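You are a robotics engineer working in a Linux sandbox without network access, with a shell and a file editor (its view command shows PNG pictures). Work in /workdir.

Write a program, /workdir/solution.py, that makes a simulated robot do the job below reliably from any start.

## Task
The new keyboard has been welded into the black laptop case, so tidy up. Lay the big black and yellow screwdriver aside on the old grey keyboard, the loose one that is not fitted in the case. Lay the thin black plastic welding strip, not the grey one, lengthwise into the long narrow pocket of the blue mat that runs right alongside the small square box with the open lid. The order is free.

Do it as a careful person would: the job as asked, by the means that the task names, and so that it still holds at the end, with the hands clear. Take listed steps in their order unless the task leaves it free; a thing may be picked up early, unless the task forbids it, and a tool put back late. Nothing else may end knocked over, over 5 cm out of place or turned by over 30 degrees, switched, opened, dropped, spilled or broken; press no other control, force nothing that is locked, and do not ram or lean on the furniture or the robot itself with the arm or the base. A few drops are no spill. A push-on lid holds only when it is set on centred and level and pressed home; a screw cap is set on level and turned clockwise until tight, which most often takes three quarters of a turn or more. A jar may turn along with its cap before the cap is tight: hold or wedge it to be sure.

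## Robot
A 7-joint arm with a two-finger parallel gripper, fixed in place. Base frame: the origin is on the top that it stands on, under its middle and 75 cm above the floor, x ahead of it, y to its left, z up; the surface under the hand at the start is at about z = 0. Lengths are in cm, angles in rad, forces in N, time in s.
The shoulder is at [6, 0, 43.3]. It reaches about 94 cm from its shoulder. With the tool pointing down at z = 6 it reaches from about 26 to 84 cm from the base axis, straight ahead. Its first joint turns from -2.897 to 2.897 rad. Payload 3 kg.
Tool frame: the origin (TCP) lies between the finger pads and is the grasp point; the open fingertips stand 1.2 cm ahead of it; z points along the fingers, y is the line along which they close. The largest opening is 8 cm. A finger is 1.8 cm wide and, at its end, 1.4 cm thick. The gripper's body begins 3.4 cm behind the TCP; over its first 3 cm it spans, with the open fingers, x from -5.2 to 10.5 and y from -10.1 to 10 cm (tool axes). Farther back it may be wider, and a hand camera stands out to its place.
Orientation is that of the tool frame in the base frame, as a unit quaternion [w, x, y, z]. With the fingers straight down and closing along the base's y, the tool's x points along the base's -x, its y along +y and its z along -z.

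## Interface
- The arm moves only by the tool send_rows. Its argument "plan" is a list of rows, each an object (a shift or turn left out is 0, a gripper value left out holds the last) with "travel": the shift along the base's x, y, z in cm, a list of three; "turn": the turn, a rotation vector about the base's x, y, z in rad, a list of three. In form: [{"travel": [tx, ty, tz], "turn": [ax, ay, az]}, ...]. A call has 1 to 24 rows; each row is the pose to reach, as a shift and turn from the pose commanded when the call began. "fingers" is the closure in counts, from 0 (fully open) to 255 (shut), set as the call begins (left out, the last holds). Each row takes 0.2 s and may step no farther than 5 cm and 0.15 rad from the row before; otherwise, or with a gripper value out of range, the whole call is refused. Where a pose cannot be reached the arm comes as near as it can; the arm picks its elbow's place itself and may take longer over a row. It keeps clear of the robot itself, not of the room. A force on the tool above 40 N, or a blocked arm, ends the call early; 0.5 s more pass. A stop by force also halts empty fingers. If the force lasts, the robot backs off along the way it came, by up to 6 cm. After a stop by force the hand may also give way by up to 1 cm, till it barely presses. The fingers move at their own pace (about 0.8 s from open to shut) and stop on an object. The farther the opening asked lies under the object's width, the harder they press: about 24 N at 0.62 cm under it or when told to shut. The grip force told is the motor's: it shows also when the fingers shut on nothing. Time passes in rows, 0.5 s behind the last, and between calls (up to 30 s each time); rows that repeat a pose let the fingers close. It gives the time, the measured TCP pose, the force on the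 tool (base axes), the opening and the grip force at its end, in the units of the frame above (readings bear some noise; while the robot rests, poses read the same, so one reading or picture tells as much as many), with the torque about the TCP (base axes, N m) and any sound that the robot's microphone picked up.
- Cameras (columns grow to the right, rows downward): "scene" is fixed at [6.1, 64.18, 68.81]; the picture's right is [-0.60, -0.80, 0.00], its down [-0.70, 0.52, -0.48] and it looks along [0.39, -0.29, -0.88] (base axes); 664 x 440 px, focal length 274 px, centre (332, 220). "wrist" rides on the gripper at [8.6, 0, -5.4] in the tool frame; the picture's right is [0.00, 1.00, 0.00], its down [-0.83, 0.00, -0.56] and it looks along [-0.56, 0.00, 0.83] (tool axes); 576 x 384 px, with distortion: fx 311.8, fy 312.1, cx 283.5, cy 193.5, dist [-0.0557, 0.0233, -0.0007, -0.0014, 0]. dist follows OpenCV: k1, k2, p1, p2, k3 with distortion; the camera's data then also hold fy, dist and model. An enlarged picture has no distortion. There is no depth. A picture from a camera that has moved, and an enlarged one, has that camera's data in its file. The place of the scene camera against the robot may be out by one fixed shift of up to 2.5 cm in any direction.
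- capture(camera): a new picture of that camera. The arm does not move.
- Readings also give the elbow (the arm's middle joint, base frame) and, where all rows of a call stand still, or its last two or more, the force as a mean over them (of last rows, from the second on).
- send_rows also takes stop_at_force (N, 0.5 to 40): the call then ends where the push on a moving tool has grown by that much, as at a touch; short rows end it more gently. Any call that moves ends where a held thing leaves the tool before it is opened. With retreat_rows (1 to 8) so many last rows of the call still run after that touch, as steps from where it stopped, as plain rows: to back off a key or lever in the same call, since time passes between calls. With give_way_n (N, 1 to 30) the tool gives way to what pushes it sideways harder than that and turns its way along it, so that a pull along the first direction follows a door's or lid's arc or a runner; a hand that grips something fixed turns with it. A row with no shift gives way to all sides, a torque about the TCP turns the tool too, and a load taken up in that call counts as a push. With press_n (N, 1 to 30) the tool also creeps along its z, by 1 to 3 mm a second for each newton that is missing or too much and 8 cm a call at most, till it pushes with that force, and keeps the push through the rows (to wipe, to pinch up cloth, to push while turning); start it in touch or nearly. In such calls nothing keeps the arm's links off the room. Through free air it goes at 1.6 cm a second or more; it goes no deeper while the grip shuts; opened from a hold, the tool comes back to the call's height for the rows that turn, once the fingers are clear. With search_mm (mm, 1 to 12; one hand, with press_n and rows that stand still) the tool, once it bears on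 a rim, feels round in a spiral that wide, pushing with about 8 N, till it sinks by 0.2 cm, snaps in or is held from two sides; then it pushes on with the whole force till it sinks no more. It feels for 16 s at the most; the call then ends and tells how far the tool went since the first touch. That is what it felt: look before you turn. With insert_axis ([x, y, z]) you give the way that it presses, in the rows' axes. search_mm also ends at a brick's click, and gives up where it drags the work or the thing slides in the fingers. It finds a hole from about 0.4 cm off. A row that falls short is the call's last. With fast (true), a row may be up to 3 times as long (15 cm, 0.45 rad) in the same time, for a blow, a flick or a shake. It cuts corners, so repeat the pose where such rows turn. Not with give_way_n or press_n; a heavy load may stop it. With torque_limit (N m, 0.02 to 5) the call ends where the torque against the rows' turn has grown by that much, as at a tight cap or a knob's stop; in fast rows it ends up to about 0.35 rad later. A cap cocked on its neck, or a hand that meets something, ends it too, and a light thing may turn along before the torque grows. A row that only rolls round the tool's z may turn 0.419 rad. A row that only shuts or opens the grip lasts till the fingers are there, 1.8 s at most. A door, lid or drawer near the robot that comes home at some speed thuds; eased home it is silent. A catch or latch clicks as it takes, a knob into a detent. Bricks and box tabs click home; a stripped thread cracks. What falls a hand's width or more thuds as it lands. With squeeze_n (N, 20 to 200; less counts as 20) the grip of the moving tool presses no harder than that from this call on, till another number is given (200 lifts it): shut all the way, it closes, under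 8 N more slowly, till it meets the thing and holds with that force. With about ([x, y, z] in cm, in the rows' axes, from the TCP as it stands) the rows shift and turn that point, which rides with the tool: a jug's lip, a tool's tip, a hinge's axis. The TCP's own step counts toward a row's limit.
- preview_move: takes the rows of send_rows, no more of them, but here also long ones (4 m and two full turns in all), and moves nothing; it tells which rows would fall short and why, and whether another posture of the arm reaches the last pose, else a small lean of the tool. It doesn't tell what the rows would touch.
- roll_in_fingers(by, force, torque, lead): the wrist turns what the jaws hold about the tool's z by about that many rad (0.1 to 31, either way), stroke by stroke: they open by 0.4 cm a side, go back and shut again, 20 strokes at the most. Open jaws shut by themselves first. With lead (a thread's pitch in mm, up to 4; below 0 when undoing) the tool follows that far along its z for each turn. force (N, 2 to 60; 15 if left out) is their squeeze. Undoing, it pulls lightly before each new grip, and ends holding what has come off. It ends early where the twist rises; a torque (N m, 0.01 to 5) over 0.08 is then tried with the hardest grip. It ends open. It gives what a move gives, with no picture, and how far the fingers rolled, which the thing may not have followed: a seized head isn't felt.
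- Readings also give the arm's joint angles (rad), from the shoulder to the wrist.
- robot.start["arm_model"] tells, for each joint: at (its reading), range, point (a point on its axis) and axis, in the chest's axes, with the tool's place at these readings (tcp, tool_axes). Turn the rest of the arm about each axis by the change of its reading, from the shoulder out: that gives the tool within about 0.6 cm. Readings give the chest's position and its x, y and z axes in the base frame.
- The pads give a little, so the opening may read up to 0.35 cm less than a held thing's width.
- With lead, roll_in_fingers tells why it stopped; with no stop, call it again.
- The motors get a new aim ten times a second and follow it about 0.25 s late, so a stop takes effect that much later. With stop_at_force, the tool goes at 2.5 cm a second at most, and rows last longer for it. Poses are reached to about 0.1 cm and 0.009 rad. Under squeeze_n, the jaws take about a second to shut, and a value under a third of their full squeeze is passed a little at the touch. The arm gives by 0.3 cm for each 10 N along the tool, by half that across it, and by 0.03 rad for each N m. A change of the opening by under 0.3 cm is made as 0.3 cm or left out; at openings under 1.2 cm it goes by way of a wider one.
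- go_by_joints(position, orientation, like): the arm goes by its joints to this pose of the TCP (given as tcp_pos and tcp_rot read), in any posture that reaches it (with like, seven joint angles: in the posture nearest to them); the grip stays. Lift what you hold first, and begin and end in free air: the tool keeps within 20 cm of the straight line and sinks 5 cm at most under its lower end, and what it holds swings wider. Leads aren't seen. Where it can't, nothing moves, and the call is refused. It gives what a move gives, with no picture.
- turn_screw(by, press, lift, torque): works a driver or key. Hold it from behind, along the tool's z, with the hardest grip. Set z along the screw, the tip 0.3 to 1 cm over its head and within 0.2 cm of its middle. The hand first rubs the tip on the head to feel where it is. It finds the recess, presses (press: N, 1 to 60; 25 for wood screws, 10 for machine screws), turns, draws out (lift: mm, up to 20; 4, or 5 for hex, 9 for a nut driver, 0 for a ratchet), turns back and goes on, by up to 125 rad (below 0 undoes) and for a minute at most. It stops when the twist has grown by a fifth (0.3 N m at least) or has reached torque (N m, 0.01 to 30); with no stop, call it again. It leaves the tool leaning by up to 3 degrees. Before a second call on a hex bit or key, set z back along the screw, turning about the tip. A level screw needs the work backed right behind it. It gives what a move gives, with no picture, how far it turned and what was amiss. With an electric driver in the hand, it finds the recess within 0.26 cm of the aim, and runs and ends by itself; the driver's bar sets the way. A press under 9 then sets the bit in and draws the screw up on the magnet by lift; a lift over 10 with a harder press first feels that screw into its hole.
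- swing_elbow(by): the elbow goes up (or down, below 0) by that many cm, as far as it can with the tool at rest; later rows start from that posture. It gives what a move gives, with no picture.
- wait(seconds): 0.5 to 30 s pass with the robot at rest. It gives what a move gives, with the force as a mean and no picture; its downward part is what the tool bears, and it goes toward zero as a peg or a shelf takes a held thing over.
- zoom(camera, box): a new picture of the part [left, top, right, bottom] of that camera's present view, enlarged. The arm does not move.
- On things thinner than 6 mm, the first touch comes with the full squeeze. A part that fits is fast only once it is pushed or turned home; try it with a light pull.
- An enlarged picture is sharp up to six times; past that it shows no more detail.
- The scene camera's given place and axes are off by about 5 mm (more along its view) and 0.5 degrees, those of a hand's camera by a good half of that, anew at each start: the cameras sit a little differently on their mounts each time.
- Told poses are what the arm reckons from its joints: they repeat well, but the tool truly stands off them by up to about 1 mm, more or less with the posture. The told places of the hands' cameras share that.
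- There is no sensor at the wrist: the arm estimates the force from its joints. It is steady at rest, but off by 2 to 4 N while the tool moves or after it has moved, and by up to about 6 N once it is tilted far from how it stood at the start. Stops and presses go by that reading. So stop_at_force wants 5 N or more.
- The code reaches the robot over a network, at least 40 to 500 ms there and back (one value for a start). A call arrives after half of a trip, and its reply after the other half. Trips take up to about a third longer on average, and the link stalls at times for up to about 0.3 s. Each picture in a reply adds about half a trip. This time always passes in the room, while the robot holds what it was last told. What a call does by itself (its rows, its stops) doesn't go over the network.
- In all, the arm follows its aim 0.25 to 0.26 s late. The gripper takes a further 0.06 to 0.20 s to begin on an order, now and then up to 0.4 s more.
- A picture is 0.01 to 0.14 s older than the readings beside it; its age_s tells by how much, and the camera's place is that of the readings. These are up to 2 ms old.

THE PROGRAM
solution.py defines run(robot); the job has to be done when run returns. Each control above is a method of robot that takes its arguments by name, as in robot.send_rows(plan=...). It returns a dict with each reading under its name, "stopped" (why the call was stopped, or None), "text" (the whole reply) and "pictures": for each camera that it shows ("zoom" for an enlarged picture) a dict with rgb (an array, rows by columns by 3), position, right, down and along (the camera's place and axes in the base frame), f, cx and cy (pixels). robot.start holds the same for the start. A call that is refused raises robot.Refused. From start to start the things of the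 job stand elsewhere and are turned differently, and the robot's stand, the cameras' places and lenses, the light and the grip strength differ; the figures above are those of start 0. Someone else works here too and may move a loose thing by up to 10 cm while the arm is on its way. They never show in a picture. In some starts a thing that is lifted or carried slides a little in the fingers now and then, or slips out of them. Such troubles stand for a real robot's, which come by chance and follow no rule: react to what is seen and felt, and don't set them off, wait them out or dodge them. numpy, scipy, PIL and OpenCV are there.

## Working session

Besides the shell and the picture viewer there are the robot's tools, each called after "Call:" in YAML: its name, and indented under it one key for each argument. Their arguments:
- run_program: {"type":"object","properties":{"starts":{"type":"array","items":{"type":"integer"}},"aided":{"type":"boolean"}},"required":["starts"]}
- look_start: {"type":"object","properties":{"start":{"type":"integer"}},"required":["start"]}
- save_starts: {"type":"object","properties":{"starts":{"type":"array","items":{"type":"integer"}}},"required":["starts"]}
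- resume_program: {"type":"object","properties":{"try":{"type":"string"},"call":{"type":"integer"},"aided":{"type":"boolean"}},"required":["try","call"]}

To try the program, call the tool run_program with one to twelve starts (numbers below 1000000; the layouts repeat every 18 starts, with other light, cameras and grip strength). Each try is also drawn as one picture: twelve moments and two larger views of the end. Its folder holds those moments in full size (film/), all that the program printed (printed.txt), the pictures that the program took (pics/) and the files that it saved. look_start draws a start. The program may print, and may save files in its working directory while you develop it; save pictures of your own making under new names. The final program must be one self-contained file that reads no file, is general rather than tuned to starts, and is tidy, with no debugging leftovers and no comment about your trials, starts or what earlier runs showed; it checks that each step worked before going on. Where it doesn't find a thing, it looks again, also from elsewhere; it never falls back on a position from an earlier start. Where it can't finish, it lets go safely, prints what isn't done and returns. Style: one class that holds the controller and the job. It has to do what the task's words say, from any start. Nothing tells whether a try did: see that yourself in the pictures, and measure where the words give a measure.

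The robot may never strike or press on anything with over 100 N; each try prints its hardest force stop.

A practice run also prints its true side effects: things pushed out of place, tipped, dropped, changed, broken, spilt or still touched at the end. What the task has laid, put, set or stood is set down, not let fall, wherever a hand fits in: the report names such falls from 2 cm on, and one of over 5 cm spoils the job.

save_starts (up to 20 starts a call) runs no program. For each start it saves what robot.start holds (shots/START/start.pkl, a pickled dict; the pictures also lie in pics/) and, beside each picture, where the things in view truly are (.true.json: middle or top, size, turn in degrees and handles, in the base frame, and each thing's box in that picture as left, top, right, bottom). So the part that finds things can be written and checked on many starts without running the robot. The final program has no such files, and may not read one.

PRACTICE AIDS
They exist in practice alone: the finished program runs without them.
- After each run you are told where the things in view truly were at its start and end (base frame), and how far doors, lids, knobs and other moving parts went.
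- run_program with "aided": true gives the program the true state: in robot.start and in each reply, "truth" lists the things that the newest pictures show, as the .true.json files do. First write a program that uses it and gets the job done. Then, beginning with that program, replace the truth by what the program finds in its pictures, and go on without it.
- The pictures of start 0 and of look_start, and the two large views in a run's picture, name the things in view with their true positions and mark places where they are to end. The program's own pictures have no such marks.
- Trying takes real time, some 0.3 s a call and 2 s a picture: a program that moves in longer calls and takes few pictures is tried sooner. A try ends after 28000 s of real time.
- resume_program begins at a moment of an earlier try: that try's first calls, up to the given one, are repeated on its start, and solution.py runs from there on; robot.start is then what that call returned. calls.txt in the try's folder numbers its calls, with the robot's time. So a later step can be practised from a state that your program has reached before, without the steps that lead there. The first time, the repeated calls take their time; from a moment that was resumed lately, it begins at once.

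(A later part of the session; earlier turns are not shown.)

```bash
cd /workdir; cat src/70_job.py src/80_run.py dev.py build.sh
```

```text
    # ------------------------------------------------------------------ finding things

    def search(self, name, spot, hints, height, middle=(0, 0)):
        """Looks at the hinted places and then round the bench till spot(view, place) finds the thing; gives pose and view.

        A thing that shows off to the side is looked at again from over its middle."""
        for place in itertools.chain(hints, self.SWEEP):
            for _ in range(3):
                self.look_from_above(place, height)
                view = self.look()
                if not self.calibrated:
                    self.calibrate([self.first_view, view])
                    view = self.look()
                pose = spot(view, place)
                if pose is None:
                    break
                place, before = self.to_base(pose, middle), place
                if math.dist(place, before[:2]) < 6:
                    return pose, view
        raise RuntimeError(f"the {name} is not to be seen")

    def hints(self, known, spot_in_scene, middle=(0, 0)):
        """Where a thing was last seen, and then where the fixed camera shows it."""
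        if known is not None:
            yield self.to_base(known, middle)
        pose = spot_in_scene(self.look("scene"))
        if pose is not None:
            yield self.to_base(pose, middle)

    def find_mat(self):
        middle = (7, -4)
        hints = self.hints(self.mat, lambda view: self.spot_mat(view, (35, 0), 70, 1.0), middle)
        self.mat, _ = self.search("blue mat", self.see_mat, hints, 38, middle)

    def find_keyboard(self):
        hints = self.hints(self.keyboard, lambda view: self.spot_keyboard(view, (35, 10), 65, 0.3, 0.25))
        self.keyboard, view = self.search("loose keyboard", lambda view, place: self.spot_keyboard(view, place, 36, 0.2, 0.4),
                                          hints, 36)
        self.keyboard_holes = self.keyboard_pattern(view, self.keyboard)
        return view

    def find_driver(self):
        middle = (2, 0)
        hints = [self.to_base(pose, at) for pose, at in ((self.driver, middle), (self.mat, (8, -16)), (self.keyboard, (0, 0)),
                                                         (self.mat, (28, -10))) if pose is not None]
        self.driver, _ = self.search("screwdriver", lambda view, place: self.spot_driver(view, place, 24), hints, 30, middle)

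    def find_strip(self):
        """Looks over the mat from close by, beginning where the strip was last seen."""
        places = [(4, 0), (4, 0), (18, 0), (4, -12), (18, -12), (-8, 0), (4, 12)]
        if self.strip is not None:
            places.insert(0, (self.strip[:2] + (4, 0)) / 2)
        self.clutter = None
        for place in places:
            self.look_from_above(self.to_base(self.mat, place), 23, self.mat[2] - math.pi / 2)
            view, mat_seen = self.look_on_mat()
            if not mat_seen and math.hypot(*place) < 10:
                self.find_mat()
                continue
            strip = self.spot_strip(view, place, 17)
            if strip is not None:
                self.map_clutter(view, strip)
                self.strip = self.resting(strip)
                return
        raise RuntimeError("the black strip is not to be seen")

    # ------------------------------------------------------------------ laying the screwdriver aside

    def driver_is_laid(self):
        driver = self.spot_driver(self.find_keyboard(), self.keyboard, 24)
        if driver is None:
            return False
        self.driver = driver
        ends = self.to_local(self.keyboard, self.to_base(driver, [(-self.CAP[1], 0), (self.CAP[1], 0)]))
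        return bool(self.within_half(ends, self.KEYBOARD - (0.3, 2.0)).all())

    def lay_driver(self):
        self.find_driver()
        self.pick_driver()
        self.carry_driver()
        self.lower_to_touch(3.0)
        if self.tcp()[2] > 4.0:
            raise RuntimeError("the screwdriver met something above the keyboard")
        self.release()
        self.rise(12, 2.0)

    def pick_driver(self):
        grip = self.compose(self.driver, (self.DRIVER_GRIP, 0, 0))
        self.move(grip, 13)
        self.set_fingers(self.DRIVER_OPENING)
        for height, step in ((7.5, 2.0), (4.0, 1.0), (self.DRIVER_GRIP_HEIGHT, 0.25)):
            self.move(grip, height, step=step, stop_at_force=6)
            if self.tcp()[2] > height + 0.7:
                raise RuntimeError("the fingers met something on their way to the screwdriver")
            seen = self.spot_driver(self.look(), self.driver, 14)
            if seen is None or not self.within(self.to_local(self.driver, seen[:2]), (-0.8, 1.8, -0.8, 0.8)):
                raise RuntimeError("the screwdriver is no longer where it was")
        self.opening_to_release = self.DRIVER_OPENING - 0.7
        if not 2.2 < self.set_fingers(0) < 3.8:
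            raise RuntimeError("the fingers did not close on the screwdriver's handle")
        self.rise(self.CARRY_HEIGHT, 1.0)

    def carry_driver(self):
        """Brings the screwdriver low over the keyboard, and follows the keyboard if that has been moved."""
        held = np.array([-self.DRIVER_GRIP, 0.0, 0.0])
        for _ in range(5):
            goal = self.hand_over_keyboard(held)
            self.rise(self.CARRY_HEIGHT, 1.0)
            try:
                self.move_exactly(goal, self.CARRY_HEIGHT, step=2.5)
                self.move(goal, 4.0, step=0.5, stop_at_force=6)
            finally:
                self.driver = self.compose(self.hand(), held)
            view = self.look()
            seen = self.spot_driver(view, self.driver, 14, self.tcp()[2] - 0.2)
            if seen is not None and abs(self.relative(self.hand(), seen)[2]) < 0.3:
                held[0] = self.to_local(self.hand(), seen[:2])[0] - 0.7
            self.follow_keyboard(view)
            miss = self.relative(self.hand_over_keyboard(held), self.hand())
            if self.within_half(miss, (2.2, 1.2)) and abs(miss[2]) < 0.1:
                return

    def hand_over_keyboard(self, held):
        """The handiest pose of the hand that has the screwdriver lengthwise on the keyboard's middle."""
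        def effort(pose):
            heading, beyond = self.wrist_heading(pose)
            return abs(heading - self.wrist_heading(self.hand())[0]) + 20 * beyond + max(math.hypot(*pose[:2]) - 79, 0)

        return min((self.compose(self.keyboard + (0, 0, turn), self.inverse(held)) for turn in (0, math.pi)), key=effort)

    def follow_keyboard(self, view):
        """Updates the keyboard's pose with the screwdriver in hand, from higher up if need be."""
        for height in (None, 9, 16):
            if height is not None:
                self.rise(height, 1.0)
                view = self.look()
            keyboard = self.track_keyboard(view, self.keyboard, self.keyboard_holes, self.driver, self.tcp()[2] - 0.2)
            if keyboard is not None:
                self.keyboard = keyboard
                return
        raise RuntimeError("the loose keyboard is out of sight")

    # ------------------------------------------------------------------ laying the strip into its pocket

    def strip_overhang(self):
        """By how much each end of the strip juts over the pocket's rim, along and across; and the ends themselves."""
        ends = self.to_base(self.strip, [(-self.STRIP[0], 0), (self.STRIP[0], 0)])
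        return np.abs(ends) + (0, self.STRIP[1]) - self.POCKET, ends

    def strip_is_laid(self):
        """A strip right at the rim counts only if a finger has just passed over that rim without moving it."""
        self.find_strip()
        unmoved = self.nudged_from is not None and math.dist(self.nudged_from[:2], self.strip[:2]) < 0.1
        return self.strip_overhang()[0].max() < (0.08 if unmoved else -0.08)

    def lay_strip(self):
        self.nudged_from = None
        if self.plan_strip_grip()[2] > 0.08:
            self.place_strip(self.pick_strip())
        else:
            self.nudge_strip()

    def under_fingers(self, hand, inner, opening, margin=0.0):
        """The highest ground under the fingers as they move between two openings."""
        lo, hi, half = inner / 2, opening / 2 + self.FINGER_DEPTH, self.TIP_HALF_WIDTH
        return max(self.highest(hand, (-half, half, *span), margin) for span in ((lo + margin, hi), (-hi, -lo - margin)))

    def plan_strip_grip(self):
        """Where along the strip the fingers get lowest beside it: that offset, the fingertips' height and their bite."""
        best = None
        for offset in np.arange(-4.0, 4.01, 0.1):
            hand = self.compose(self.strip, (offset, 0, 0))
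            top = self.strip[3] + self.strip[4] * offset + self.STRIP_THICKNESS / 2
            grounds = np.array([self.under_fingers(hand, 2 * self.STRIP[1], self.STRIP_OPENING, margin)
                                for margin in (0.04, 0.1, 0.16, 0.22)])
            bites = np.clip(top - grounds, -0.02, self.STRIP_THICKNESS)
            merit = bites[0] + bites.mean() - 0.01 * abs(offset)
            if best is None or merit > best[0]:
                best = merit, offset, top - bites[0], bites[0]
        return best[1:]

    def pick_strip(self):
        """Takes the strip by its edges; gives its full pose relative to the fingertips."""
        offset, tips, _ = self.plan_strip_grip()
        self.move(self.compose(self.mat, self.compose(self.strip, (offset, 0, 0))), 9)
        self.set_fingers(self.STRIP_OPENING)
        for clearance in (0.9, 0.55, 0.55, 0.55):
            if not self.move_on_mat(self.compose(self.strip, (offset, 0, 0)), tips + clearance, step=1.0, stop_at_force=6):
                raise RuntimeError("the fingers met something on their way to the strip")
            strip = self.fit_strip(self.look_on_mat()[0], self.strip, 0.5)
            if strip is None:
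                raise RuntimeError("the strip is no longer where it was")
            self.strip = self.resting(strip)
            offset, tips, bite = self.plan_strip_grip()
            if bite < 0.05:
                raise RuntimeError("the fingers have no room beside the strip")
            grip = self.compose(self.strip, (offset, 0, 0))
            if clearance < 0.9 and self.within_half(self.relative(grip, self.hand_on_mat()[0]), (0.4, 0.12)):
                break
        self.move_on_mat(grip, tips + 0.04, step=0.1, stop_at_force=5)
        hand, tips = self.hand_on_mat()
        self.opening_to_release = self.STRIP_OPENING + 0.2
        if not 1.5 < self.set_fingers(0, 20) < 1.9:
            raise RuntimeError("the fingers did not close on the strip")
        return np.array([self.relative(hand, self.strip)[0], 0.0, 0.0, self.strip[3] - tips, self.strip[4]])

    def place_strip(self, held):
        """Carries the strip just clear of the mat, lines it up with the pocket by sight and lets it in from the rim."""
        hand, tips = self.hand_on_mat()
        carry = max(tips + 0.8, 1.5) + (2.0 if np.linalg.norm(hand[:2]) > 12 else 0.0)
        self.move(self.hand(), carry + self.TIP + self.mat[3], step=0.3)
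        goal = self.compose(self.STRIP_GOAL, self.inverse(held))
        self.move(self.compose(self.mat, goal), self.tcp()[2], step=1.0)
        for _ in range(4):
            rim = self.under_fingers(goal, 2 * self.STRIP[1], self.opening_to_release, 0.15)
            self.move_on_mat(goal, rim + 0.45, step=0.3, stop_at_force=6)
            view, _ = self.look_on_mat()
            hand, tips = self.hand_on_mat()
            strip = self.see_held_strip(view, np.append(self.compose(hand, held), (tips + held[3], held[4])))
            if strip is not None:
                held[:3] = self.relative(hand, strip)
            goal = self.compose(self.STRIP_GOAL, self.inverse(held))
            miss = self.relative(goal, hand)
            if self.within_half(miss, (0.12, 0.12)) and abs(miss[2]) < 0.02:
                break
        self.move_on_mat(goal, rim + 0.06, step=0.1, stop_at_force=5)
        self.release()
        self.strip = self.resting(self.STRIP_GOAL)
        self.rise(8, 1.0)

    def see_held_strip(self, view, guess):
        """The pose of the held strip, which may have slid lengthwise between the fingers, or None."""
        for slide in (0, 0.8, -0.8, 1.6, -1.6):
            strip = self.fit_strip(view, np.append(self.compose(guess, (slide, 0, 0)), guess[3:]), 0.45)
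            if strip is not None:
                return strip
        return None

    def nudge_strip(self):
        raise RuntimeError("no nudge yet")

    # ------------------------------------------------------------------ the job

    def attempt(self, is_done, do):
        """Works at one step until a fresh look shows it done; False if it never does."""
        for tries_left in range(self.ATTEMPTS, -1, -1):
            try:
                if self.mat is None:
                    self.find_mat()
                if is_done():
                    return True
                if tries_left:
                    do()
            except (RuntimeError, self.robot.Refused) as trouble:
                print(f"Trouble: {trouble}")
                self.recover()
        return False

    def recover(self):
        for _ in range(3):
            try:
                return self.let_go()
            except (RuntimeError, self.robot.Refused) as trouble:
                print(f"Trouble in letting go: {trouble}")

    def run(self):
        self.first_view = self.make_view(self.reading["pictures"]["wrist"], True)
        driver = "the screwdriver on the loose keyboard", self.driver_is_laid, self.lay_driver
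        strip = "the black strip in the long pocket", self.strip_is_laid, self.lay_strip
        done = {}
        for name, is_done, do in (driver, strip, driver):
            done[name] = self.attempt(is_done, do)
        self.recover()
        for name, finished in done.items():
            print(f"{'Done' if finished else 'Not done'}: {name}")


def run(robot):
    TidyBench(robot).run()


import pickle as _pk
class Dev(TidyBench):
    n = 0
    tr = None
    def log(s, *a):
        with np.printoptions(precision=2, suppress=True, linewidth=200):
            print(f"[{s.reading['time_s']:.0f}]", *a)
    def look(s, camera="wrist"):
        r = s.robot.capture(camera=camera)
        s.n += 1
        d = {k: v for k, v in s.reading.items() if k != 'pictures'}
        d.update(pictures=r['pictures'], truth=r.get('truth', []), mount=s.mount, mat=s.mat)
        _pk.dump(d, open(f'v{s.n:03d}.pkl', 'wb'))
        T = {t['name']: t for t in r.get('truth', [])}
        ex = [(n[:9], T[n]['centre'], T[n]['yaw'], T[n]['tilt']) for n in ('big flat screwdriver', 'black plastic strip', 'old laptop keyboard') if n in T]
        s.log('look', s.n, camera, s.tcp(), s.reading['width'], *ex)
        return s.make_view(r['pictures'][camera], camera == 'wrist')
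def _wrap(name):
    f = getattr(TidyBench, name)
    def g(s, *a, **k):
        r = f(s, *a, **k)
        s.log('  ', name, r if name not in ('calibrate', 'lower_to_touch', 'release') else (s.mount if name == 'calibrate' else (s.tcp(), s.hand_on_mat())))
        return r
    setattr(Dev, name, g)
for _n in ('calibrate', 'spot_mat', 'fit_pocket', 'spot_keyboard', 'track_keyboard', 'spot_driver', 'fit_strip', 'plan_strip_grip', 'set_fingers', 'lower_to_touch', 'release', 'pick_strip', 'driver_is_laid', 'strip_is_laid', 'nudge_strip'):
    _wrap(_n)
def _fe(s, model, *a, **k):
    r = TidyBench.fit_edges(s, model, *a, **k); print(f'      share {r[1]:.2f}', end=''); return r
Dev.fit_edges = _fe
def _mv(s, *a, **k):
    r = TidyBench.move(s, *a, **k)
    t = s.reading['text']
    if not r: s.log('   touch', s.tcp(), s.reading['contact_force'])
    if 'sound' in t or 'out of reach' in t: s.log('   NOTE', [l[:160] for l in t.split('\n') if 'sound' in l or 'out of reach' in l])
    return r
Dev.move = _mv
def run(robot):
    import sys, io, contextlib
    buf = io.StringIO()
    try:
        with contextlib.redirect_stdout(buf):
            Dev(robot).run()
    finally:
        open('log.txt', 'w').write(buf.getvalue())
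        print('\n'.join(l[:150] for l in buf.getvalue().split('\n') if l.startswith(('Trouble', 'Done', 'Not done'))))
#!/bin/bash
cd /workdir; cat src/[0-9]*.py > final.py
if [ "$1" = dev ]; then cat final.py dev.py > solution.py; else cp final.py solution.py; fi
python -m py_compile solution.py && wc -l solution.py
```

View /workdir/runs/010_start2/film.png

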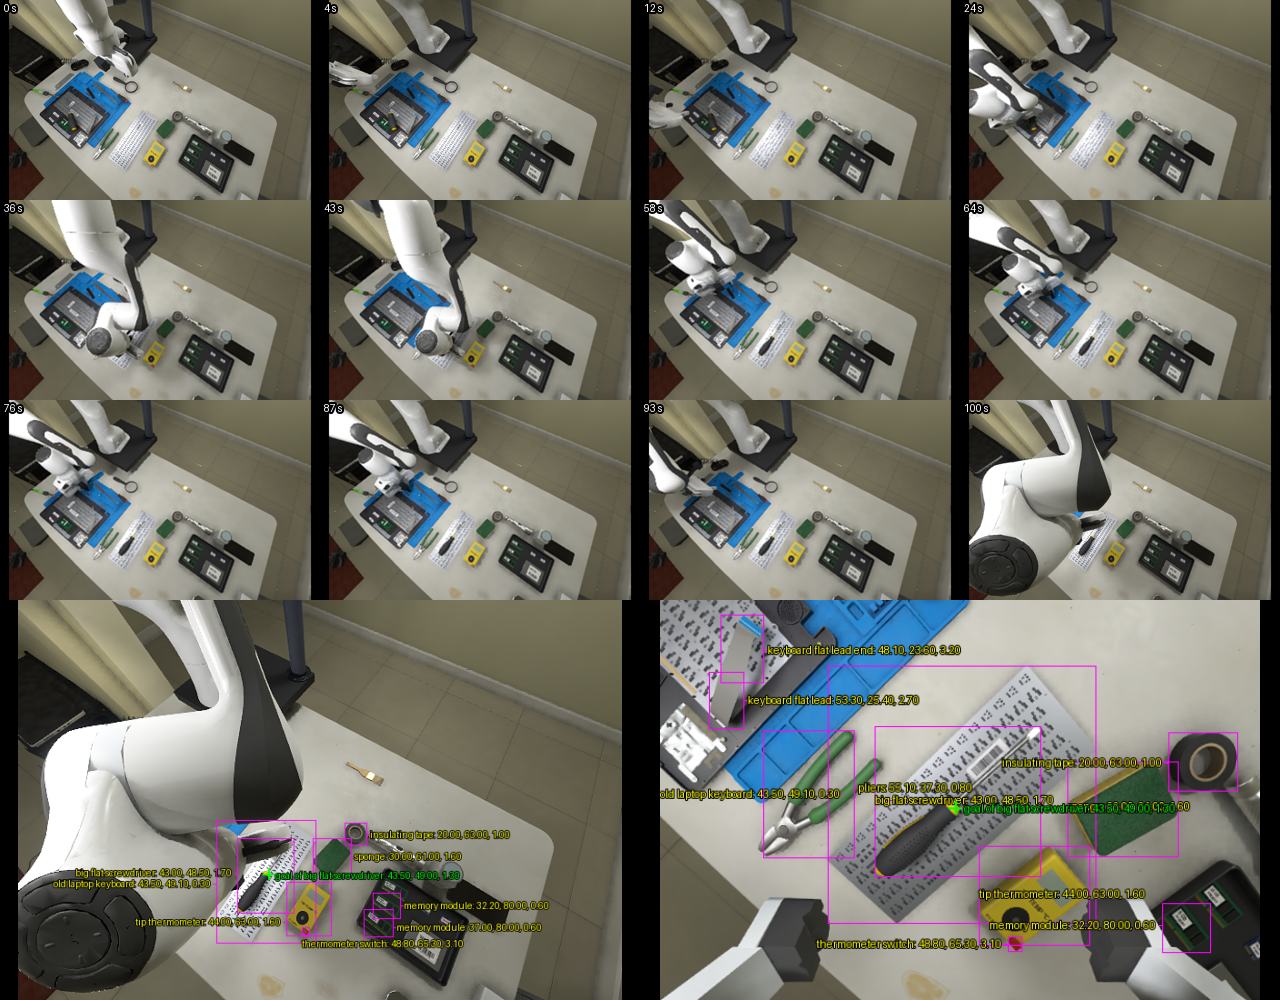

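Call:
run_program:
  starts: [1,4,5,10,6,7]
  aided: true

```text
start 1: the program ran to its end; ended at 132 s after 88 calls; force stops 0; side effects: none; picture: runs/011_start1/film.png
truly, at the start (base frame, cm): big flat screwdriver middle [53.7, 4.0, 2.0], turned -115.0 degrees; old laptop keyboard middle [28.7, 40.2, 0.3], turned 170.0 degrees; black plastic strip middle [37.8, 3.2, 0.7], turned 74.0 degrees; long mat pocket top [36.7, -2.7, 0.2], turned 90.0 degrees; keyboard flat lead end middle [48.0, 18.6, 3.3], turned to -0.0 degrees (shut -25.0, open 150.0); new laptop keyboard middle [49.8, 5.7, 0.6], turned 90.0 degrees; laptop top case middle [52.9, 6.0, 0.6], turned 90.0 degrees; silicone repair mat middle [44.3, 6.7, 0.4], turned 90.0 degrees; keyboard flat lead middle [53.3, 20.4, 2.8], turned to -0.1 degrees (shut -25.0, open 150.0); steel pry tool middle [39.6, 9.4, 0.4], turned 88.0 degrees; tweezers arm middle [33.0, 14.6, 1.1], turned to -0.0 degrees (shut 0.0, open 3.0); steel tweezers middle [33.0, 15.1, 0.6], turned 86.0 degrees; grey plastic strip middle [31.8, 4.2, 0.6], turned 83.0 degrees; second parts box lid middle [32.0, -6.6, 0.9], turned to -0.0 degrees (shut 0.0, open 186.0); small screwdriver middle [28.9, 19.5, 1.7], turned -96.0 degrees; pliers middle [55.1, 32.3, 0.8], turned 2.0 degrees
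truly, at the end (base frame, cm): big flat screwdriver middle [28.3, 40.4, 1.7], turned 171.0 degrees; old laptop keyboard middle [28.7, 40.2, 0.3], turned 170.0 degrees; black plastic strip middle [36.9, -2.7, 0.3], turned 89.0 degrees; long mat pocket top [36.7, -2.7, 0.2], turned 90.0 degrees; sponge middle [30.0, 56.0, 1.6]; insulating tape middle [20.0, 58.0, 1.0], turned 90.0 degrees; tip thermometer middle [44.0, 58.0, 1.6], turned 90.0 degrees; small screwdriver middle [28.9, 19.5, 1.7], turned -96.0 degrees; thermometer switch middle [48.8, 60.3, 3.1], turned to -12.0 degrees (shut -12.0, open 12.0); pliers middle [55.1, 32.3, 0.8], turned 2.0 degrees; magnifying glass middle [20.0, 17.0, 0.9], turned 95.0 degrees; keyboard flat lead end middle [48.0, 18.6, 3.3], turned to -0.1 degrees (shut -25.0, open 150.0); tweezers arm middle [33.0, 14.6, 1.1], turned to -0.0 degrees (shut 0.0, open 3.0); steel tweezers middle [33.0, 15.1, 0.6], turned 86.0 degrees; torch middle [18.0, 70.0, 2.2], turned 90.0 degrees; keyboard flat lead middle [53.2, 20.4, 2.7], turned to -0.5 degrees (shut -25.0, open 150.0)
truly, parts that move: keyboard flat lead end turns from -25 (shut) to 150 (open) degrees: -0 at the start, -0.1 to -0 on the way, -0.1 at the end; keyboard flat lead turns from -25 (shut) to 150 (open) degrees: -0.1 at the start, -0.5 to -0.1 on the way, -0.5 at the end; tweezers arm turns from 0 (shut) to 3 (open) degrees: -0 at the start, -0 to -0 on the way, -0 at the end; second parts box lid turns from 0 (shut) to 186 (open) degrees: -0 at the start, -0 to -0 on the way, -0 at the end; first parts box lid turns from 0 (shut) to 186 (open) degrees: -0 at the start, -0 to -0 on the way, -0 at the end; third parts box lid turns from 0 (shut) to 186 (open) degrees: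 185.6 at the start, 185.6 to 185.8 on the way, 185.8 at the end; thermometer switch turns from -12 (shut) to 12 (open) degrees: -12 at the start, -12 to -12 on the way, -12 at the end
Trouble: the fingers did not close on the strip
Done: the screwdriver on the loose keyboard
Done: the black strip in the long pocket

start 4: the program ran to its end; ended at 114 s after 68 calls; force stops 0; side effects: none; picture: runs/011_start4/film.png
truly, at the start (base frame, cm): big flat screwdriver middle [53.7, 9.0, 2.0], turned -115.0 degrees; old laptop keyboard middle [47.0, 48.0, 0.3], turned 176.0 degrees; black plastic strip middle [37.8, 8.1, 0.7], turned 74.0 degrees; long mat pocket top [36.7, 2.3, 0.2], turned 90.0 degrees; sponge middle [30.0, 61.0, 1.6]; small screwdriver middle [28.9, 24.5, 1.7], turned -96.0 degrees; tip thermometer middle [44.0, 63.0, 1.6], turned 90.0 degrees; pliers middle [55.1, 37.2, 0.8], turned 2.0 degrees; keyboard flat lead end middle [48.0, 23.5, 3.3], turned to -0.0 degrees (shut -25.0, open 150.0); insulating tape middle [20.0, 63.0, 1.0], turned 90.0 degrees; magnifying glass middle [20.0, 22.0, 0.9], turned 95.0 degrees; thermometer switch middle [48.8, 65.3, 3.1], turned to -12.0 degrees (shut -12.0, open 12.0); tweezers arm middle [33.0, 19.6, 1.1], turned to -0.0 degrees (shut 0.0, open 3.0); steel tweezers middle [33.0, 20.1, 0.6], turned 86.0 degrees; keyboard flat lead middle [53.3, 25.3, 2.8], turned to -0.1 degrees (shut -25.0, open 150.0); steel pry tool middle [39.6, 14.4, 0.4], turned 88.0 degrees
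truly, at the end (base frame, cm): big flat screwdriver middle [46.8, 47.6, 1.7], turned 175.0 degrees; old laptop keyboard middle [47.0, 48.0, 0.3], turned 176.0 degrees; black plastic strip middle [37.0, 2.3, 0.3], turned 90.0 degrees; long mat pocket top [36.7, 2.3, 0.2], turned 90.0 degrees; pliers middle [55.1, 37.2, 0.8], turned 2.0 degrees; tip thermometer middle [44.0, 63.0, 1.6], turned 90.0 degrees; thermometer switch middle [48.8, 65.3, 3.1], turned to -12.0 degrees (shut -12.0, open 12.0); keyboard flat lead end middle [48.0, 23.6, 3.2], turned to -0.2 degrees (shut -25.0, open 150.0); keyboard flat lead middle [53.2, 25.4, 2.7], turned to -1.0 degrees (shut -25.0, open 150.0); sponge middle [30.0, 61.0, 1.6]; small screwdriver middle [28.9, 24.5, 1.7], turned -96.0 degrees; tweezers arm middle [32.9, 19.6, 1.1], turned to -0.0 degrees (shut 0.0, open 3.0); insulating tape middle [20.0, 63.0, 1.0], turned 90.0 degrees; steel pry tool middle [39.6, 14.4, 0.4], turned 88.0 degrees; magnifying glass middle [20.0, 22.0, 0.9], turned 95.0 degrees; silicone repair mat middle [44.3, 11.7, 0.4], turned 90.0 degrees
truly, parts that move: keyboard flat lead end turns from -25 (shut) to 150 (open) degrees: -0 at the start, -0.2 to -0 on the way, -0.2 at the end; thermometer switch turns from -12 (shut) to 12 (open) degrees: -12 at the start, -12 to -12 on the way, -12 at the end; tweezers arm turns from 0 (shut) to 3 (open) degrees: -0 at the start, -0 to -0 on the way, -0 at the end; keyboard flat lead turns from -25 (shut) to 150 (open) degrees: -0.1 at the start, -1 to -0.1 on the way, -1 at the end; second parts box lid turns from 0 (shut) to 186 (open) degrees: -0 at the start, -0 to -0 on the way, -0 at the end; first parts box lid turns from 0 (shut) to 186 (open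) degrees: -0 at the start, -0 to -0 on the way, -0 at the end; third parts box lid turns from 0 (shut) to 186 (open) degrees: 185.8 at the start, 185.8 to 185.8 on the way, 185.8 at the end
Done: the screwdriver on the loose keyboard
Done: the black strip in the long pocket

start 5: the program ran to its end; ended at 119 s after 66 calls; force stops 0; side effects: none; picture: runs/011_start5/film.png
truly, at the start (base frame, cm): big flat screwdriver middle [53.7, 9.0, 2.0], turned -115.0 degrees; old laptop keyboard middle [25.0, 46.3, 0.3], turned 13.0 degrees; black plastic strip middle [37.8, 8.1, 0.7], turned 74.0 degrees; long mat pocket top [36.7, 2.3, 0.2], turned 90.0 degrees; green soldering iron middle [53.9, -15.0, 1.4], turned 108.0 degrees; new laptop keyboard middle [49.8, 10.7, 0.6], turned 90.0 degrees; laptop top case middle [52.9, 11.0, 0.6], turned 90.0 degrees; steel bracket middle [41.5, -14.2, 0.1], turned 90.0 degrees; silicone repair mat middle [44.3, 11.7, 0.4], turned 90.0 degrees; second parts box lid middle [32.0, -1.6, 0.9], turned to -0.0 degrees (shut 0.0, open 186.0); first parts box lid middle [32.0, -6.1, 0.9], turned to -0.0 degrees (shut 0.0, open 186.0); steel pry tool middle [39.6, 14.4, 0.4], turned 88.0 degrees; grey plastic strip middle [31.8, 9.1, 0.6], turned 83.0 degrees; keyboard flat lead end middle [48.0, 23.5, 3.3], turned to -0.0 degrees (shut -25.0, open 150.0); third parts box lid middle [25.0, 2.5, 0.5], turned to 185.6 degrees (shut 0.0, open 186.0); soldering iron stand middle [27.0, -16.1, 4.7], turned 63.0 degrees
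truly, at the end (base frame, cm): big flat screwdriver middle [24.1, 46.2, 1.7], turned -170.0 degrees; old laptop keyboard middle [25.0, 46.3, 0.3], turned 13.0 degrees; black plastic strip middle [37.0, 2.3, 0.3], turned 90.0 degrees; long mat pocket top [36.7, 2.3, 0.2], turned 90.0 degrees; sponge middle [30.0, 61.0, 1.6]; insulating tape middle [20.0, 63.0, 1.0], turned 90.0 degrees; tip thermometer middle [44.0, 63.0, 1.6], turned 90.0 degrees; small screwdriver middle [28.9, 24.5, 1.7], turned -96.0 degrees; magnifying glass middle [20.0, 22.0, 0.9], turned 95.0 degrees; torch middle [18.0, 75.0, 2.2], turned 90.0 degrees; small wooden brush middle [0.0, 55.0, 0.4], turned 90.0 degrees; memory module middle [27.4, 80.0, 0.6], turned 93.0 degrees; pliers middle [55.1, 37.2, 0.8], turned 2.0 degrees; memory module middle [32.2, 80.0, 0.6], turned 90.0 degrees; tweezers arm middle [33.0, 19.6, 1.1], turned to -0.0 degrees (shut 0.0, open 3.0); steel tweezers middle [33.0, 20.1, 0.6], turned 86.0 degrees
truly, parts that move: second parts box lid turns from 0 (shut) to 186 (open) degrees: -0 at the start, -0 to -0 on the way, -0 at the end; first parts box lid turns from 0 (shut) to 186 (open) degrees: -0 at the start, -0 to -0 on the way, -0 at the end; keyboard flat lead end turns from -25 (shut) to 150 (open) degrees: -0 at the start, -0 to -0 on the way, -0 at the end; third parts box lid turns from 0 (shut) to 186 (open) degrees: 185.6 at the start, 185.6 to 185.8 on the way, 185.8 at the end; tweezers arm turns from 0 (shut) to 3 (open) degrees: -0 at the start, -0 to -0 on the way, -0 at the end; keyboard flat lead turns from -25 (shut) to 150 (open) degrees: -0.1 at the start, -0.3 to -0.1 on the way, -0.3 at the end
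Done: the screwdriver on the loose keyboard
Done: the black strip in the long pocket

start 10: the program ran to its end; ended at 116 s after 63 calls; force stops 0; side effects: none; picture: runs/011_start10/film.png
truly, at the start (base frame, cm): big flat screwdriver middle [53.7, 9.0, 2.0], turned -115.0 degrees; old laptop keyboard middle [55.6, 50.3, 0.3], turned -178.0 degrees; black plastic strip middle [37.8, 8.1, 0.7], turned 74.0 degrees; long mat pocket top [36.7, 2.3, 0.2], turned 90.0 degrees; sponge middle [30.0, 61.0, 1.6]; small screwdriver middle [28.9, 24.5, 1.7], turned -96.0 degrees; tip thermometer middle [44.0, 63.0, 1.6], turned 90.0 degrees; pliers middle [55.1, 37.2, 0.8], turned 2.0 degrees; keyboard flat lead end middle [48.0, 23.5, 3.3], turned to -0.0 degrees (shut -25.0, open 150.0); insulating tape middle [20.0, 63.0, 1.0], turned 90.0 degrees; magnifying glass middle [20.0, 22.0, 0.9], turned 95.0 degrees; tweezers arm middle [33.0, 19.6, 1.1], turned to -0.0 degrees (shut 0.0, open 3.0); thermometer switch middle [48.8, 65.3, 3.1], turned to -12.0 degrees (shut -12.0, open 12.0); steel tweezers middle [33.0, 20.1, 0.6], turned 86.0 degrees; keyboard flat lead middle [53.3, 25.3, 2.8], turned to -0.1 degrees (shut -25.0, open 150.0); steel pry tool middle [39.6, 14.4, 0.4], turned 88.0 degrees
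truly, at the end (base frame, cm): big flat screwdriver middle [55.2, 49.9, 1.7], turned 179.0 degrees; old laptop keyboard middle [55.6, 50.3, 0.3], turned -178.0 degrees; black plastic strip middle [36.9, 2.3, 0.3], turned 90.0 degrees; long mat pocket top [36.7, 2.3, 0.2], turned 90.0 degrees; pliers middle [55.1, 37.2, 0.8], turned 2.0 degrees; keyboard flat lead middle [53.3, 25.3, 2.7], turned to -0.8 degrees (shut -25.0, open 150.0); keyboard flat lead end middle [48.0, 23.5, 3.2], turned to -0.1 degrees (shut -25.0, open 150.0); thermometer switch middle [48.8, 65.3, 3.1], turned to -12.0 degrees (shut -12.0, open 12.0); tip thermometer middle [44.0, 63.0, 1.6], turned 90.0 degrees; sponge middle [30.0, 61.0, 1.6]; small screwdriver middle [28.9, 24.5, 1.7], turned -96.0 degrees; tweezers arm middle [33.0, 19.6, 1.1], turned to -0.0 degrees (shut 0.0, open 3.0); steel pry tool middle [39.6, 14.4, 0.4], turned 88.0 degrees; laptop top case middle [53.0, 11.0, 0.6], turned 90.0 degrees; new laptop keyboard middle [49.8, 10.7, 0.6], turned 90.0 degrees; silicone repair mat middle [44.3, 11.7, 0.4], turned 90.0 degrees
truly, parts that move: keyboard flat lead end turns from -25 (shut) to 150 (open) degrees: -0 at the start, -0.1 to -0 on the way, -0.1 at the end; tweezers arm turns from 0 (shut) to 3 (open) degrees: -0 at the start, -0 to -0 on the way, -0 at the end; thermometer switch turns from -12 (shut) to 12 (open) degrees: -12 at the start, -12 to -12 on the way, -12 at the end; keyboard flat lead turns from -25 (shut) to 150 (open) degrees: -0.1 at the start, -0.8 to -0.1 on the way, -0.8 at the end; second parts box lid turns from 0 (shut) to 186 (open) degrees: -0 at the start, -0 to -0 on the way, -0 at the end; first parts box lid turns from 0 (shut) to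 186 (open) degrees: -0 at the start, -0 to -0 on the way, -0 at the end; third parts box lid turns from 0 (shut) to 186 (open) degrees: 185.8 at the start, 185.8 to 185.8 on the way, 185.8 at the end
Done: the screwdriver on the loose keyboard
Done: the black strip in the long pocket

start 6: the program ran to its end; ended at 106 s after 65 calls; force stops 0; side effects: none; picture: runs/011_start6/film.png
truly, at the start (base frame, cm): big flat screwdriver middle [53.7, 9.0, 2.0], turned -115.0 degrees; old laptop keyboard middle [44.5, 48.4, 0.3], turned 5.0 degrees; black plastic strip middle [37.8, 8.2, 0.7], turned 74.0 degrees; long mat pocket top [36.7, 2.3, 0.2], turned 90.0 degrees; keyboard flat lead end middle [48.0, 23.6, 3.3], turned to -0.0 degrees (shut -25.0, open 150.0); keyboard flat lead middle [53.3, 25.4, 2.8], turned to -0.1 degrees (shut -25.0, open 150.0); new laptop keyboard middle [49.8, 10.7, 0.6], turned 90.0 degrees; laptop top case middle [52.9, 11.0, 0.6], turned 90.0 degrees; pliers middle [55.1, 37.3, 0.8], turned 2.0 degrees; steel pry tool middle [39.6, 14.4, 0.4], turned 88.0 degrees; silicone repair mat middle [44.3, 11.7, 0.4], turned 90.0 degrees; tweezers arm middle [33.0, 19.6, 1.1], turned to -0.0 degrees (shut 0.0, open 3.0); steel tweezers middle [33.0, 20.1, 0.6], turned 86.0 degrees; small screwdriver middle [28.9, 24.5, 1.7], turned -96.0 degrees; grey plastic strip middle [31.8, 9.2, 0.6], turned 83.0 degrees; second parts box lid middle [32.0, -1.6, 0.9], turned to -0.0 degrees (shut 0.0, open 186.0)
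truly, at the end (base frame, cm): big flat screwdriver middle [43.4, 48.7, 1.7], turned -174.0 degrees; old laptop keyboard middle [44.5, 48.4, 0.3], turned 5.0 degrees; black plastic strip middle [37.0, 2.4, 0.3], turned 91.0 degrees; long mat pocket top [36.7, 2.3, 0.2], turned 90.0 degrees; tip thermometer middle [44.0, 63.0, 1.6], turned 90.0 degrees; pliers middle [55.1, 37.3, 0.8], turned 2.0 degrees; thermometer switch middle [48.8, 65.3, 3.1], turned to -12.0 degrees (shut -12.0, open 12.0); sponge middle [30.0, 61.0, 1.6]; keyboard flat lead end middle [48.0, 23.6, 3.3], turned to -0.0 degrees (shut -25.0, open 150.0); keyboard flat lead middle [53.2, 25.4, 2.7], turned to -0.3 degrees (shut -25.0, open 150.0); small screwdriver middle [28.9, 24.5, 1.7], turned -96.0 degrees; insulating tape middle [20.0, 63.0, 1.0], turned 90.0 degrees; tweezers arm middle [33.0, 19.6, 1.1], turned to -0.0 degrees (shut 0.0, open 3.0); steel tweezers middle [33.0, 20.1, 0.6], turned 86.0 degrees; magnifying glass middle [20.0, 22.0, 0.9], turned 95.0 degrees; steel pry tool middle [39.6, 14.4, 0.4], turned 88.0 degrees
truly, parts that move: keyboard flat lead end turns from -25 (shut) to 150 (open) degrees: -0 at the start, -0 to -0 on the way, -0 at the end; keyboard flat lead turns from -25 (shut) to 150 (open) degrees: -0.1 at the start, -0.3 to -0.1 on the way, -0.3 at the end; tweezers arm turns from 0 (shut) to 3 (open) degrees: -0 at the start, -0 to -0 on the way, -0 at the end; second parts box lid turns from 0 (shut) to 186 (open) degrees: -0 at the start, -0 to -0 on the way, -0 at the end; first parts box lid turns from 0 (shut) to 186 (open) degrees: -0 at the start, -0 to -0 on the way, -0 at the end; third parts box lid turns from 0 (shut) to 186 (open) degrees: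 185.6 at the start, 185.6 to 185.8 on the way, 185.8 at the end; thermometer switch turns from -12 (shut) to 12 (open) degrees: -12 at the start, -12 to -12 on the way, -12 at the end
Done: the screwdriver on the loose keyboard
Done: the black strip in the long pocket

start 7: the program ran to its end; ended at 424 s after 262 calls; force stops 0; side effects: big flat screwdriver was let fall 5 cm into its place; picture: runs/011_start7/film.png
truly, at the start (base frame, cm): big flat screwdriver middle [53.7, 4.0, 2.0], turned -115.0 degrees; old laptop keyboard middle [27.9, 40.9, 0.3], turned 176.0 degrees; black plastic strip middle [37.8, 3.2, 0.7], turned 74.0 degrees; long mat pocket top [36.7, -2.7, 0.2], turned 90.0 degrees; keyboard flat lead end middle [48.0, 18.6, 3.3], turned to -0.0 degrees (shut -25.0, open 150.0); keyboard flat lead middle [53.3, 20.4, 2.8], turned to -0.1 degrees (shut -25.0, open 150.0); pliers middle [55.1, 32.3, 0.8], turned 2.0 degrees; steel pry tool middle [39.6, 9.4, 0.4], turned 88.0 degrees; laptop top case middle [52.9, 6.0, 0.6], turned 90.0 degrees; new laptop keyboard middle [49.8, 5.7, 0.6], turned 90.0 degrees; tweezers arm middle [33.0, 14.6, 1.1], turned to -0.0 degrees (shut 0.0, open 3.0); steel tweezers middle [33.0, 15.1, 0.6], turned 86.0 degrees; small screwdriver middle [28.9, 19.5, 1.7], turned -96.0 degrees; silicone repair mat middle [44.3, 6.7, 0.4], turned 90.0 degrees; grey plastic strip middle [31.8, 4.2, 0.6], turned 83.0 degrees; magnifying glass middle [20.0, 17.0, 0.9], turned 95.0 degrees
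truly, at the end (base frame, cm): big flat screwdriver middle [39.4, 19.6, 1.6], turned -95.0 degrees; old laptop keyboard middle [27.9, 40.9, 0.3], turned 176.0 degrees; black plastic strip middle [37.0, -2.7, 0.3], turned 90.0 degrees; long mat pocket top [36.7, -2.7, 0.2], turned 90.0 degrees; sponge middle [30.0, 56.0, 1.6]; insulating tape middle [20.0, 58.0, 1.0], turned 90.0 degrees; tip thermometer middle [44.0, 58.0, 1.6], turned 90.0 degrees; small screwdriver middle [28.9, 19.5, 1.7], turned -96.0 degrees; magnifying glass middle [20.0, 17.0, 0.9], turned 95.0 degrees; pliers middle [55.1, 32.3, 0.8], turned 2.0 degrees; torch middle [18.0, 70.0, 2.2], turned 90.0 degrees; tweezers arm middle [33.0, 14.6, 1.1], turned to -0.0 degrees (shut 0.0, open 3.0); steel tweezers middle [33.0, 15.1, 0.6], turned 86.0 degrees; keyboard flat lead end middle [47.5, 18.6, 1.4], turned to 11.1 degrees (shut -25.0, open 150.0); memory module middle [32.2, 75.0, 0.6], turned 90.0 degrees; memory module middle [27.4, 75.0, 0.6], turned 93.0 degrees
truly, parts that move: keyboard flat lead end turns from -25 (shut) to 150 (open) degrees: -0 at the start, -0 to 11.3 on the way, 11.1 at the end; keyboard flat lead turns from -25 (shut) to 150 (open) degrees: -0.1 at the start, -18 to -0.1 on the way, -17.9 at the end; tweezers arm turns from 0 (shut) to 3 (open) degrees: -0 at the start, -0 to -0 on the way, -0 at the end; second parts box lid turns from 0 (shut) to 186 (open) degrees: -0 at the start, -0 to -0 on the way, -0 at the end; first parts box lid turns from 0 (shut) to 186 (open) degrees: -0 at the start, -0 to -0 on the way, -0 at the end; third parts box lid turns from 0 (shut) to 186 (open) degrees: 185.6 at the start, 185.6 to 185.8 on the way, 185.8 at the end
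Trouble: stopped in row 8: the held thing left the tool; the commanded pose is now the measured one
Trouble: the screwdriver is no longer where it was
Trouble: the screwdriver is no longer where it was
Trouble: the screwdriver is no longer where it was
Trouble: the screwdriver is no longer where it was
Trouble: the screwdriver is no longer where it was
Trouble: the screwdriver is no longer where it was
Trouble: the screwdriver is no longer where it was
Trouble: the screwdriver is no longer where it was
Trouble: the screwdriver is no longer where it was
Trouble: the screwdriver is no longer where it was
Trouble: the screwdriver is no longer where it was
Trouble: the screwdriver is no longer where it was
Trouble: the screwdriver is no longer where it was
Not done: the screwdriver on the loose keyboard
Done: the black strip in the long pocket
```

```bash
cd /workdir; cut -c1-200 runs/011_start7/log.txt | head -70; sed -n 1,60p runs/011_start7/calls.txt | cut -c1-200
```

```text
[0] look 1 scene [50.44 24.27 23.6 ] 8.01 ('big flat ', [53.7, 4.0, 2.0], -115.0, 17) ('black pla', [37.8, 3.2, 0.7], 74.0, 0) ('old lapto', [27.9, 40.9, 0.3], 176.0, 0)
[0]    spot_mat [38.   -3.    1.57]
[2] look 2 wrist [46.03  4.32 28.7 ] 8.01 ('big flat ', [53.7, 4.0, 2.0], -115.0, 17) ('black pla', [37.8, 3.2, 0.7], 74.0, 0) ('old lapto', [27.9, 40.9, 0.3], 176.0, 0)
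      share 1.00[2]    calibrate [ 0.28 -0.16  0.21  0.  ]
[2] look 3 wrist [46.03  4.32 28.7 ] 8.01 ('big flat ', [53.7, 4.0, 2.0], -115.0, 17) ('black pla', [37.8, 3.2, 0.7], 74.0, 0) ('old lapto', [27.9, 40.9, 0.3], 176.0, 0)
[2]    spot_mat [36.5  -3.    1.57]
      share 1.00[2]    fit_pocket [36.82 -2.71  1.57  0.03]
[2] look 4 scene [46.03  4.32 28.7 ] 8.01 ('big flat ', [53.7, 4.0, 2.0], -115.0, 17) ('black pla', [37.8, 3.2, 0.7], 74.0, 0) ('old lapto', [27.9, 40.9, 0.3], 176.0, 0)
[2]    spot_keyboard [28.2  42.2  -0.05]
[6] look 5 wrist [30.43 45.71 26.69] 8.01 ('big flat ', [53.7, 4.0, 2.0], -115.0, 17) ('black pla', [37.8, 3.2, 0.7], 74.0, 0) ('old lapto', [27.9, 40.9, 0.3], 176.0, 0)
[6]    spot_keyboard [27.8  41.    3.07]
[6]    spot_driver None
[6]    driver_is_laid False
[12] look 6 wrist [56.89  5.74 20.67] 8.01 ('big flat ', [53.7, 4.0, 2.0], -115.0, 17) ('black pla', [37.8, 3.2, 0.7], 74.0, 0) ('old lapto', [27.9, 40.9, 0.3], 176.0, 0)
[12]    spot_driver [54.01  4.12  1.15]
[20]    set_fingers 5.51
[22] look 7 wrist [55.82  8.19  7.55] 5.51 ('big flat ', [53.7, 4.0, 2.0], -115.0, 17) ('black pla', [37.8, 3.2, 0.7], 74.0, 0) ('old lapto', [27.9, 40.9, 0.3], 176.0, 0)
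[22]    spot_driver [54.01  4.52  1.17]
[25] look 8 wrist [55.81  8.3   3.96] 5.51 ('big flat ', [53.7, 4.0, 2.0], -115.0, 17) ('black pla', [37.8, 3.2, 0.7], 74.0, 0) ('old lapto', [27.9, 40.9, 0.3], 176.0, 0)
[25]    spot_driver [54.21  4.92  1.17]
[28] look 9 wrist [55.87  8.19  2.25] 5.51 ('big flat ', [53.7, 4.0, 2.0], -115.0, 17) ('black pla', [37.8, 3.2, 0.7], 74.0, 0) ('old lapto', [27.9, 40.9, 0.3], 176.0, 0)
[28]    spot_driver [54.61  4.92  1.24]
[32]    set_fingers 2.94
Trouble: stopped in row 8: the held thing left the tool; the commanded pose is now the measured one
[39]    set_fingers 4.78
[39]    release (array([44.92, 23.32,  7.04]), (array([26.02, -8.14, -0.99]), np.float64(5.8055395977582185)))
[42] look 10 wrist [30.11 44.38 26.61] 7.98 ('big flat ', [39.4, 19.6, 1.6], -95.0, 73) ('black pla', [37.8, 3.2, 0.7], 74.0, 0) ('old lapto', [27.9, 40.9, 0.3], 176.0, 0)
[42]    spot_keyboard [27.8  40.8   3.07]
[42]    spot_driver [40.   31.2   4.64]
[42]    driver_is_laid False
[45] look 11 wrist [43.12 31.67 20.68] 7.98 ('big flat ', [39.4, 19.6, 1.6], -95.0, 73) ('black pla', [37.8, 3.2, 0.7], 74.0, 0) ('old lapto', [27.9, 40.9, 0.3], 176.0, 0)
[45]    spot_driver [39.46 19.4   1.52]
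[48] look 12 wrist [43.18 23.25 20.71] 7.98 ('big flat ', [39.4, 19.6, 1.6], -95.0, 73) ('black pla', [37.8, 3.2, 0.7], 74.0, 0) ('old lapto', [27.9, 40.9, 0.3], 176.0, 0)
[48]    spot_driver [39.97 23.8   6.06]
[54]    set_fingers 5.49
[57] look 13 wrist [44.35 22.8   7.47] 5.49 ('big flat ', [39.4, 19.6, 1.6], -95.0, 73) ('black pla', [37.8, 3.2, 0.7], 74.0, 0) ('old lapto', [27.9, 40.9, 0.3], 176.0, 0)
[57]    spot_driver [40.37 23.6   6.14]
[60] look 14 wrist [44.38 22.8   4.  ] 5.49 ('big flat ', [39.4, 19.6, 1.6], -95.0, 73) ('black pla', [37.8, 3.2, 0.7], 74.0, 0) ('old lapto', [27.9, 40.9, 0.3], 176.0, 0)
[60]    spot_driver [40.57 23.6   6.14]
[63] look 15 wrist [44.32 22.81  2.26] 5.49 ('big flat ', [39.4, 19.6, 1.6], -95.0, 73) ('black pla', [37.8, 3.2, 0.7], 74.0, 0) ('old lapto', [27.9, 40.9, 0.3], 176.0, 0)
[63]    spot_driver None
Trouble: the screwdriver is no longer where it was
[69] look 16 wrist [30.12 44.16 26.63] 7.98 ('big flat ', [39.4, 19.6, 1.6], -95.0, 73) ('black pla', [37.8, 3.2, 0.7], 74.0, 0) ('old lapto', [27.9, 40.9, 0.3], 176.0, 0)
[69]    spot_keyboard [27.8  40.8   3.07]
[69]    spot_driver [39.2  19.4   7.78]
[69]    driver_is_laid False
[74] look 17 wrist [42.94 23.48 20.71] 7.98 ('big flat ', [39.4, 19.6, 1.6], -95.0, 73) ('black pla', [37.8, 3.2, 0.7], 74.0, 0) ('old lapto', [27.9, 40.9, 0.3], 176.0, 0)
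[74]    spot_driver [39.94 23.8   6.07]
[80]    set_fingers 5.49
[82] look 18 wrist [44.32 22.91  7.44] 5.49 ('big flat ', [39.4, 19.6, 1.6], -95.0, 73) ('black pla', [37.8, 3.2, 0.7], 74.0, 0) ('old lapto', [27.9, 40.9, 0.3], 176.0, 0)
[82]    spot_driver [40.34 23.6   6.14]
[86] look 19 wrist [44.3  22.83  4.02] 5.49 ('big flat ', [39.4, 19.6, 1.6], -95.0, 73) ('black pla', [37.8, 3.2, 0.7], 74.0, 0) ('old lapto', [27.9, 40.9, 0.3], 176.0, 0)
[86]    spot_driver [40.54 23.6   6.14]
[89] look 20 wrist [44.38 22.8   2.25] 5.49 ('big flat ', [39.4, 19.6, 1.6], -95.0, 73) ('black pla', [37.8, 3.2, 0.7], 74.0, 0) ('old lapto', [27.9, 40.9, 0.3], 176.0, 0)
[89]    spot_driver None
Trouble: the screwdriver is no longer where it was
[95] look 21 wrist [30.12 44.19 26.74] 7.98 ('big flat ', [39.4, 19.6, 1.6], -95.0, 73) ('black pla', [37.8, 3.2, 0.7], 74.0, 0) ('old lapto', [27.9, 40.9, 0.3], 176.0, 0)
[95]    spot_keyboard [27.8  40.8   3.07]
[95]    spot_driver [39.2  19.4   7.78]
[95]    driver_is_laid False
[99] look 22 wrist [42.97 23.32 20.65] 7.98 ('big flat ', [39.4, 19.6, 1.6], -95.0, 73) ('black pla', [37.8, 3.2, 0.7], 74.0, 0) ('old lapto', [27.9, 40.9, 0.3], 176.0, 0)
[99]    spot_driver [39.94 23.8   6.07]
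[105]    set_fingers 5.49
[108] look 23 wrist [44.36 22.85  7.51] 5.49 ('big flat ', [39.4, 19.6, 1.6], -95.0, 73) ('black pla', [37.8, 3.2, 0.7], 74.0, 0) ('old lapto', [27.9, 40.9, 0.3], 176.0, 0)
[108]    spot_driver [40.34 23.6   6.14]
[110] look 24 wrist [44.35 22.86  3.99] 5.49 ('big flat ', [39.4, 19.6, 1.6], -95.0, 73) ('black pla', [37.8, 3.2, 0.7], 74.0, 0) ('old lapto', [27.9, 40.9, 0.3], 176.0, 0)
[110]    spot_driver [40.54 23.6   6.14]
[113] look 25 wrist [44.32 22.92  2.28] 5.49 ('big flat ', [39.4, 19.6, 1.6], -95.0, 73) ('black pla', [37.8, 3.2, 0.7], 74.0, 0) ('old lapto', [27.9, 40.9, 0.3], 176.0, 0)
[113]    spot_driver None
Trouble: the screwdriver is no longer where it was
1 0.1 s capture
2 2.0 s send_rows
3 2.1 s capture
4 2.7 s capture
5 3.2 s capture
6 6.5 s send_rows
7 6.6 s capture
8 12.1 s send_rows
9 12.2 s capture
10 17.1 s send_rows
11 18.3 s send_rows
12 19.5 s wait
13 22.3 s send_rows
14 22.4 s capture
15 25.2 s send_rows
16 25.3 s capture
17 27.9 s send_rows
18 28.0 s capture
19 30.4 s send_rows
20 31.6 s wait
21 33.3 s send_rows
22 35.3 s send_rows
23 36.4 s wait
24 37.6 s send_rows
25 38.8 s wait
26 39.8 s send_rows
27 42.0 s send_rows
28 42.1 s capture
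29 45.4 s send_rows
30 45.5 s capture
31 47.9 s send_rows
32 48.0 s capture
33 51.7 s send_rows
34 52.9 s send_rows
35 54.1 s wait
36 56.9 s send_rows
37 57.0 s capture
38 59.7 s send_rows
39 59.8 s capture
40 62.8 s send_rows
41 62.9 s capture
42 64.8 s wait
43 66.0 s send_rows
44 69.2 s send_rows
45 69.3 s capture
46 73.7 s send_rows
47 73.8 s capture
48 77.5 s send_rows
49 78.5 s send_rows
50 79.7 s wait
51 82.5 s send_rows
52 82.6 s capture
53 86.1 s send_rows
54 86.1 s capture
55 89.1 s send_rows
56 89.2 s capture
57 91.0 s wait
58 92.2 s send_rows
59 95.2 s send_rows
60 95.3 s capture
```

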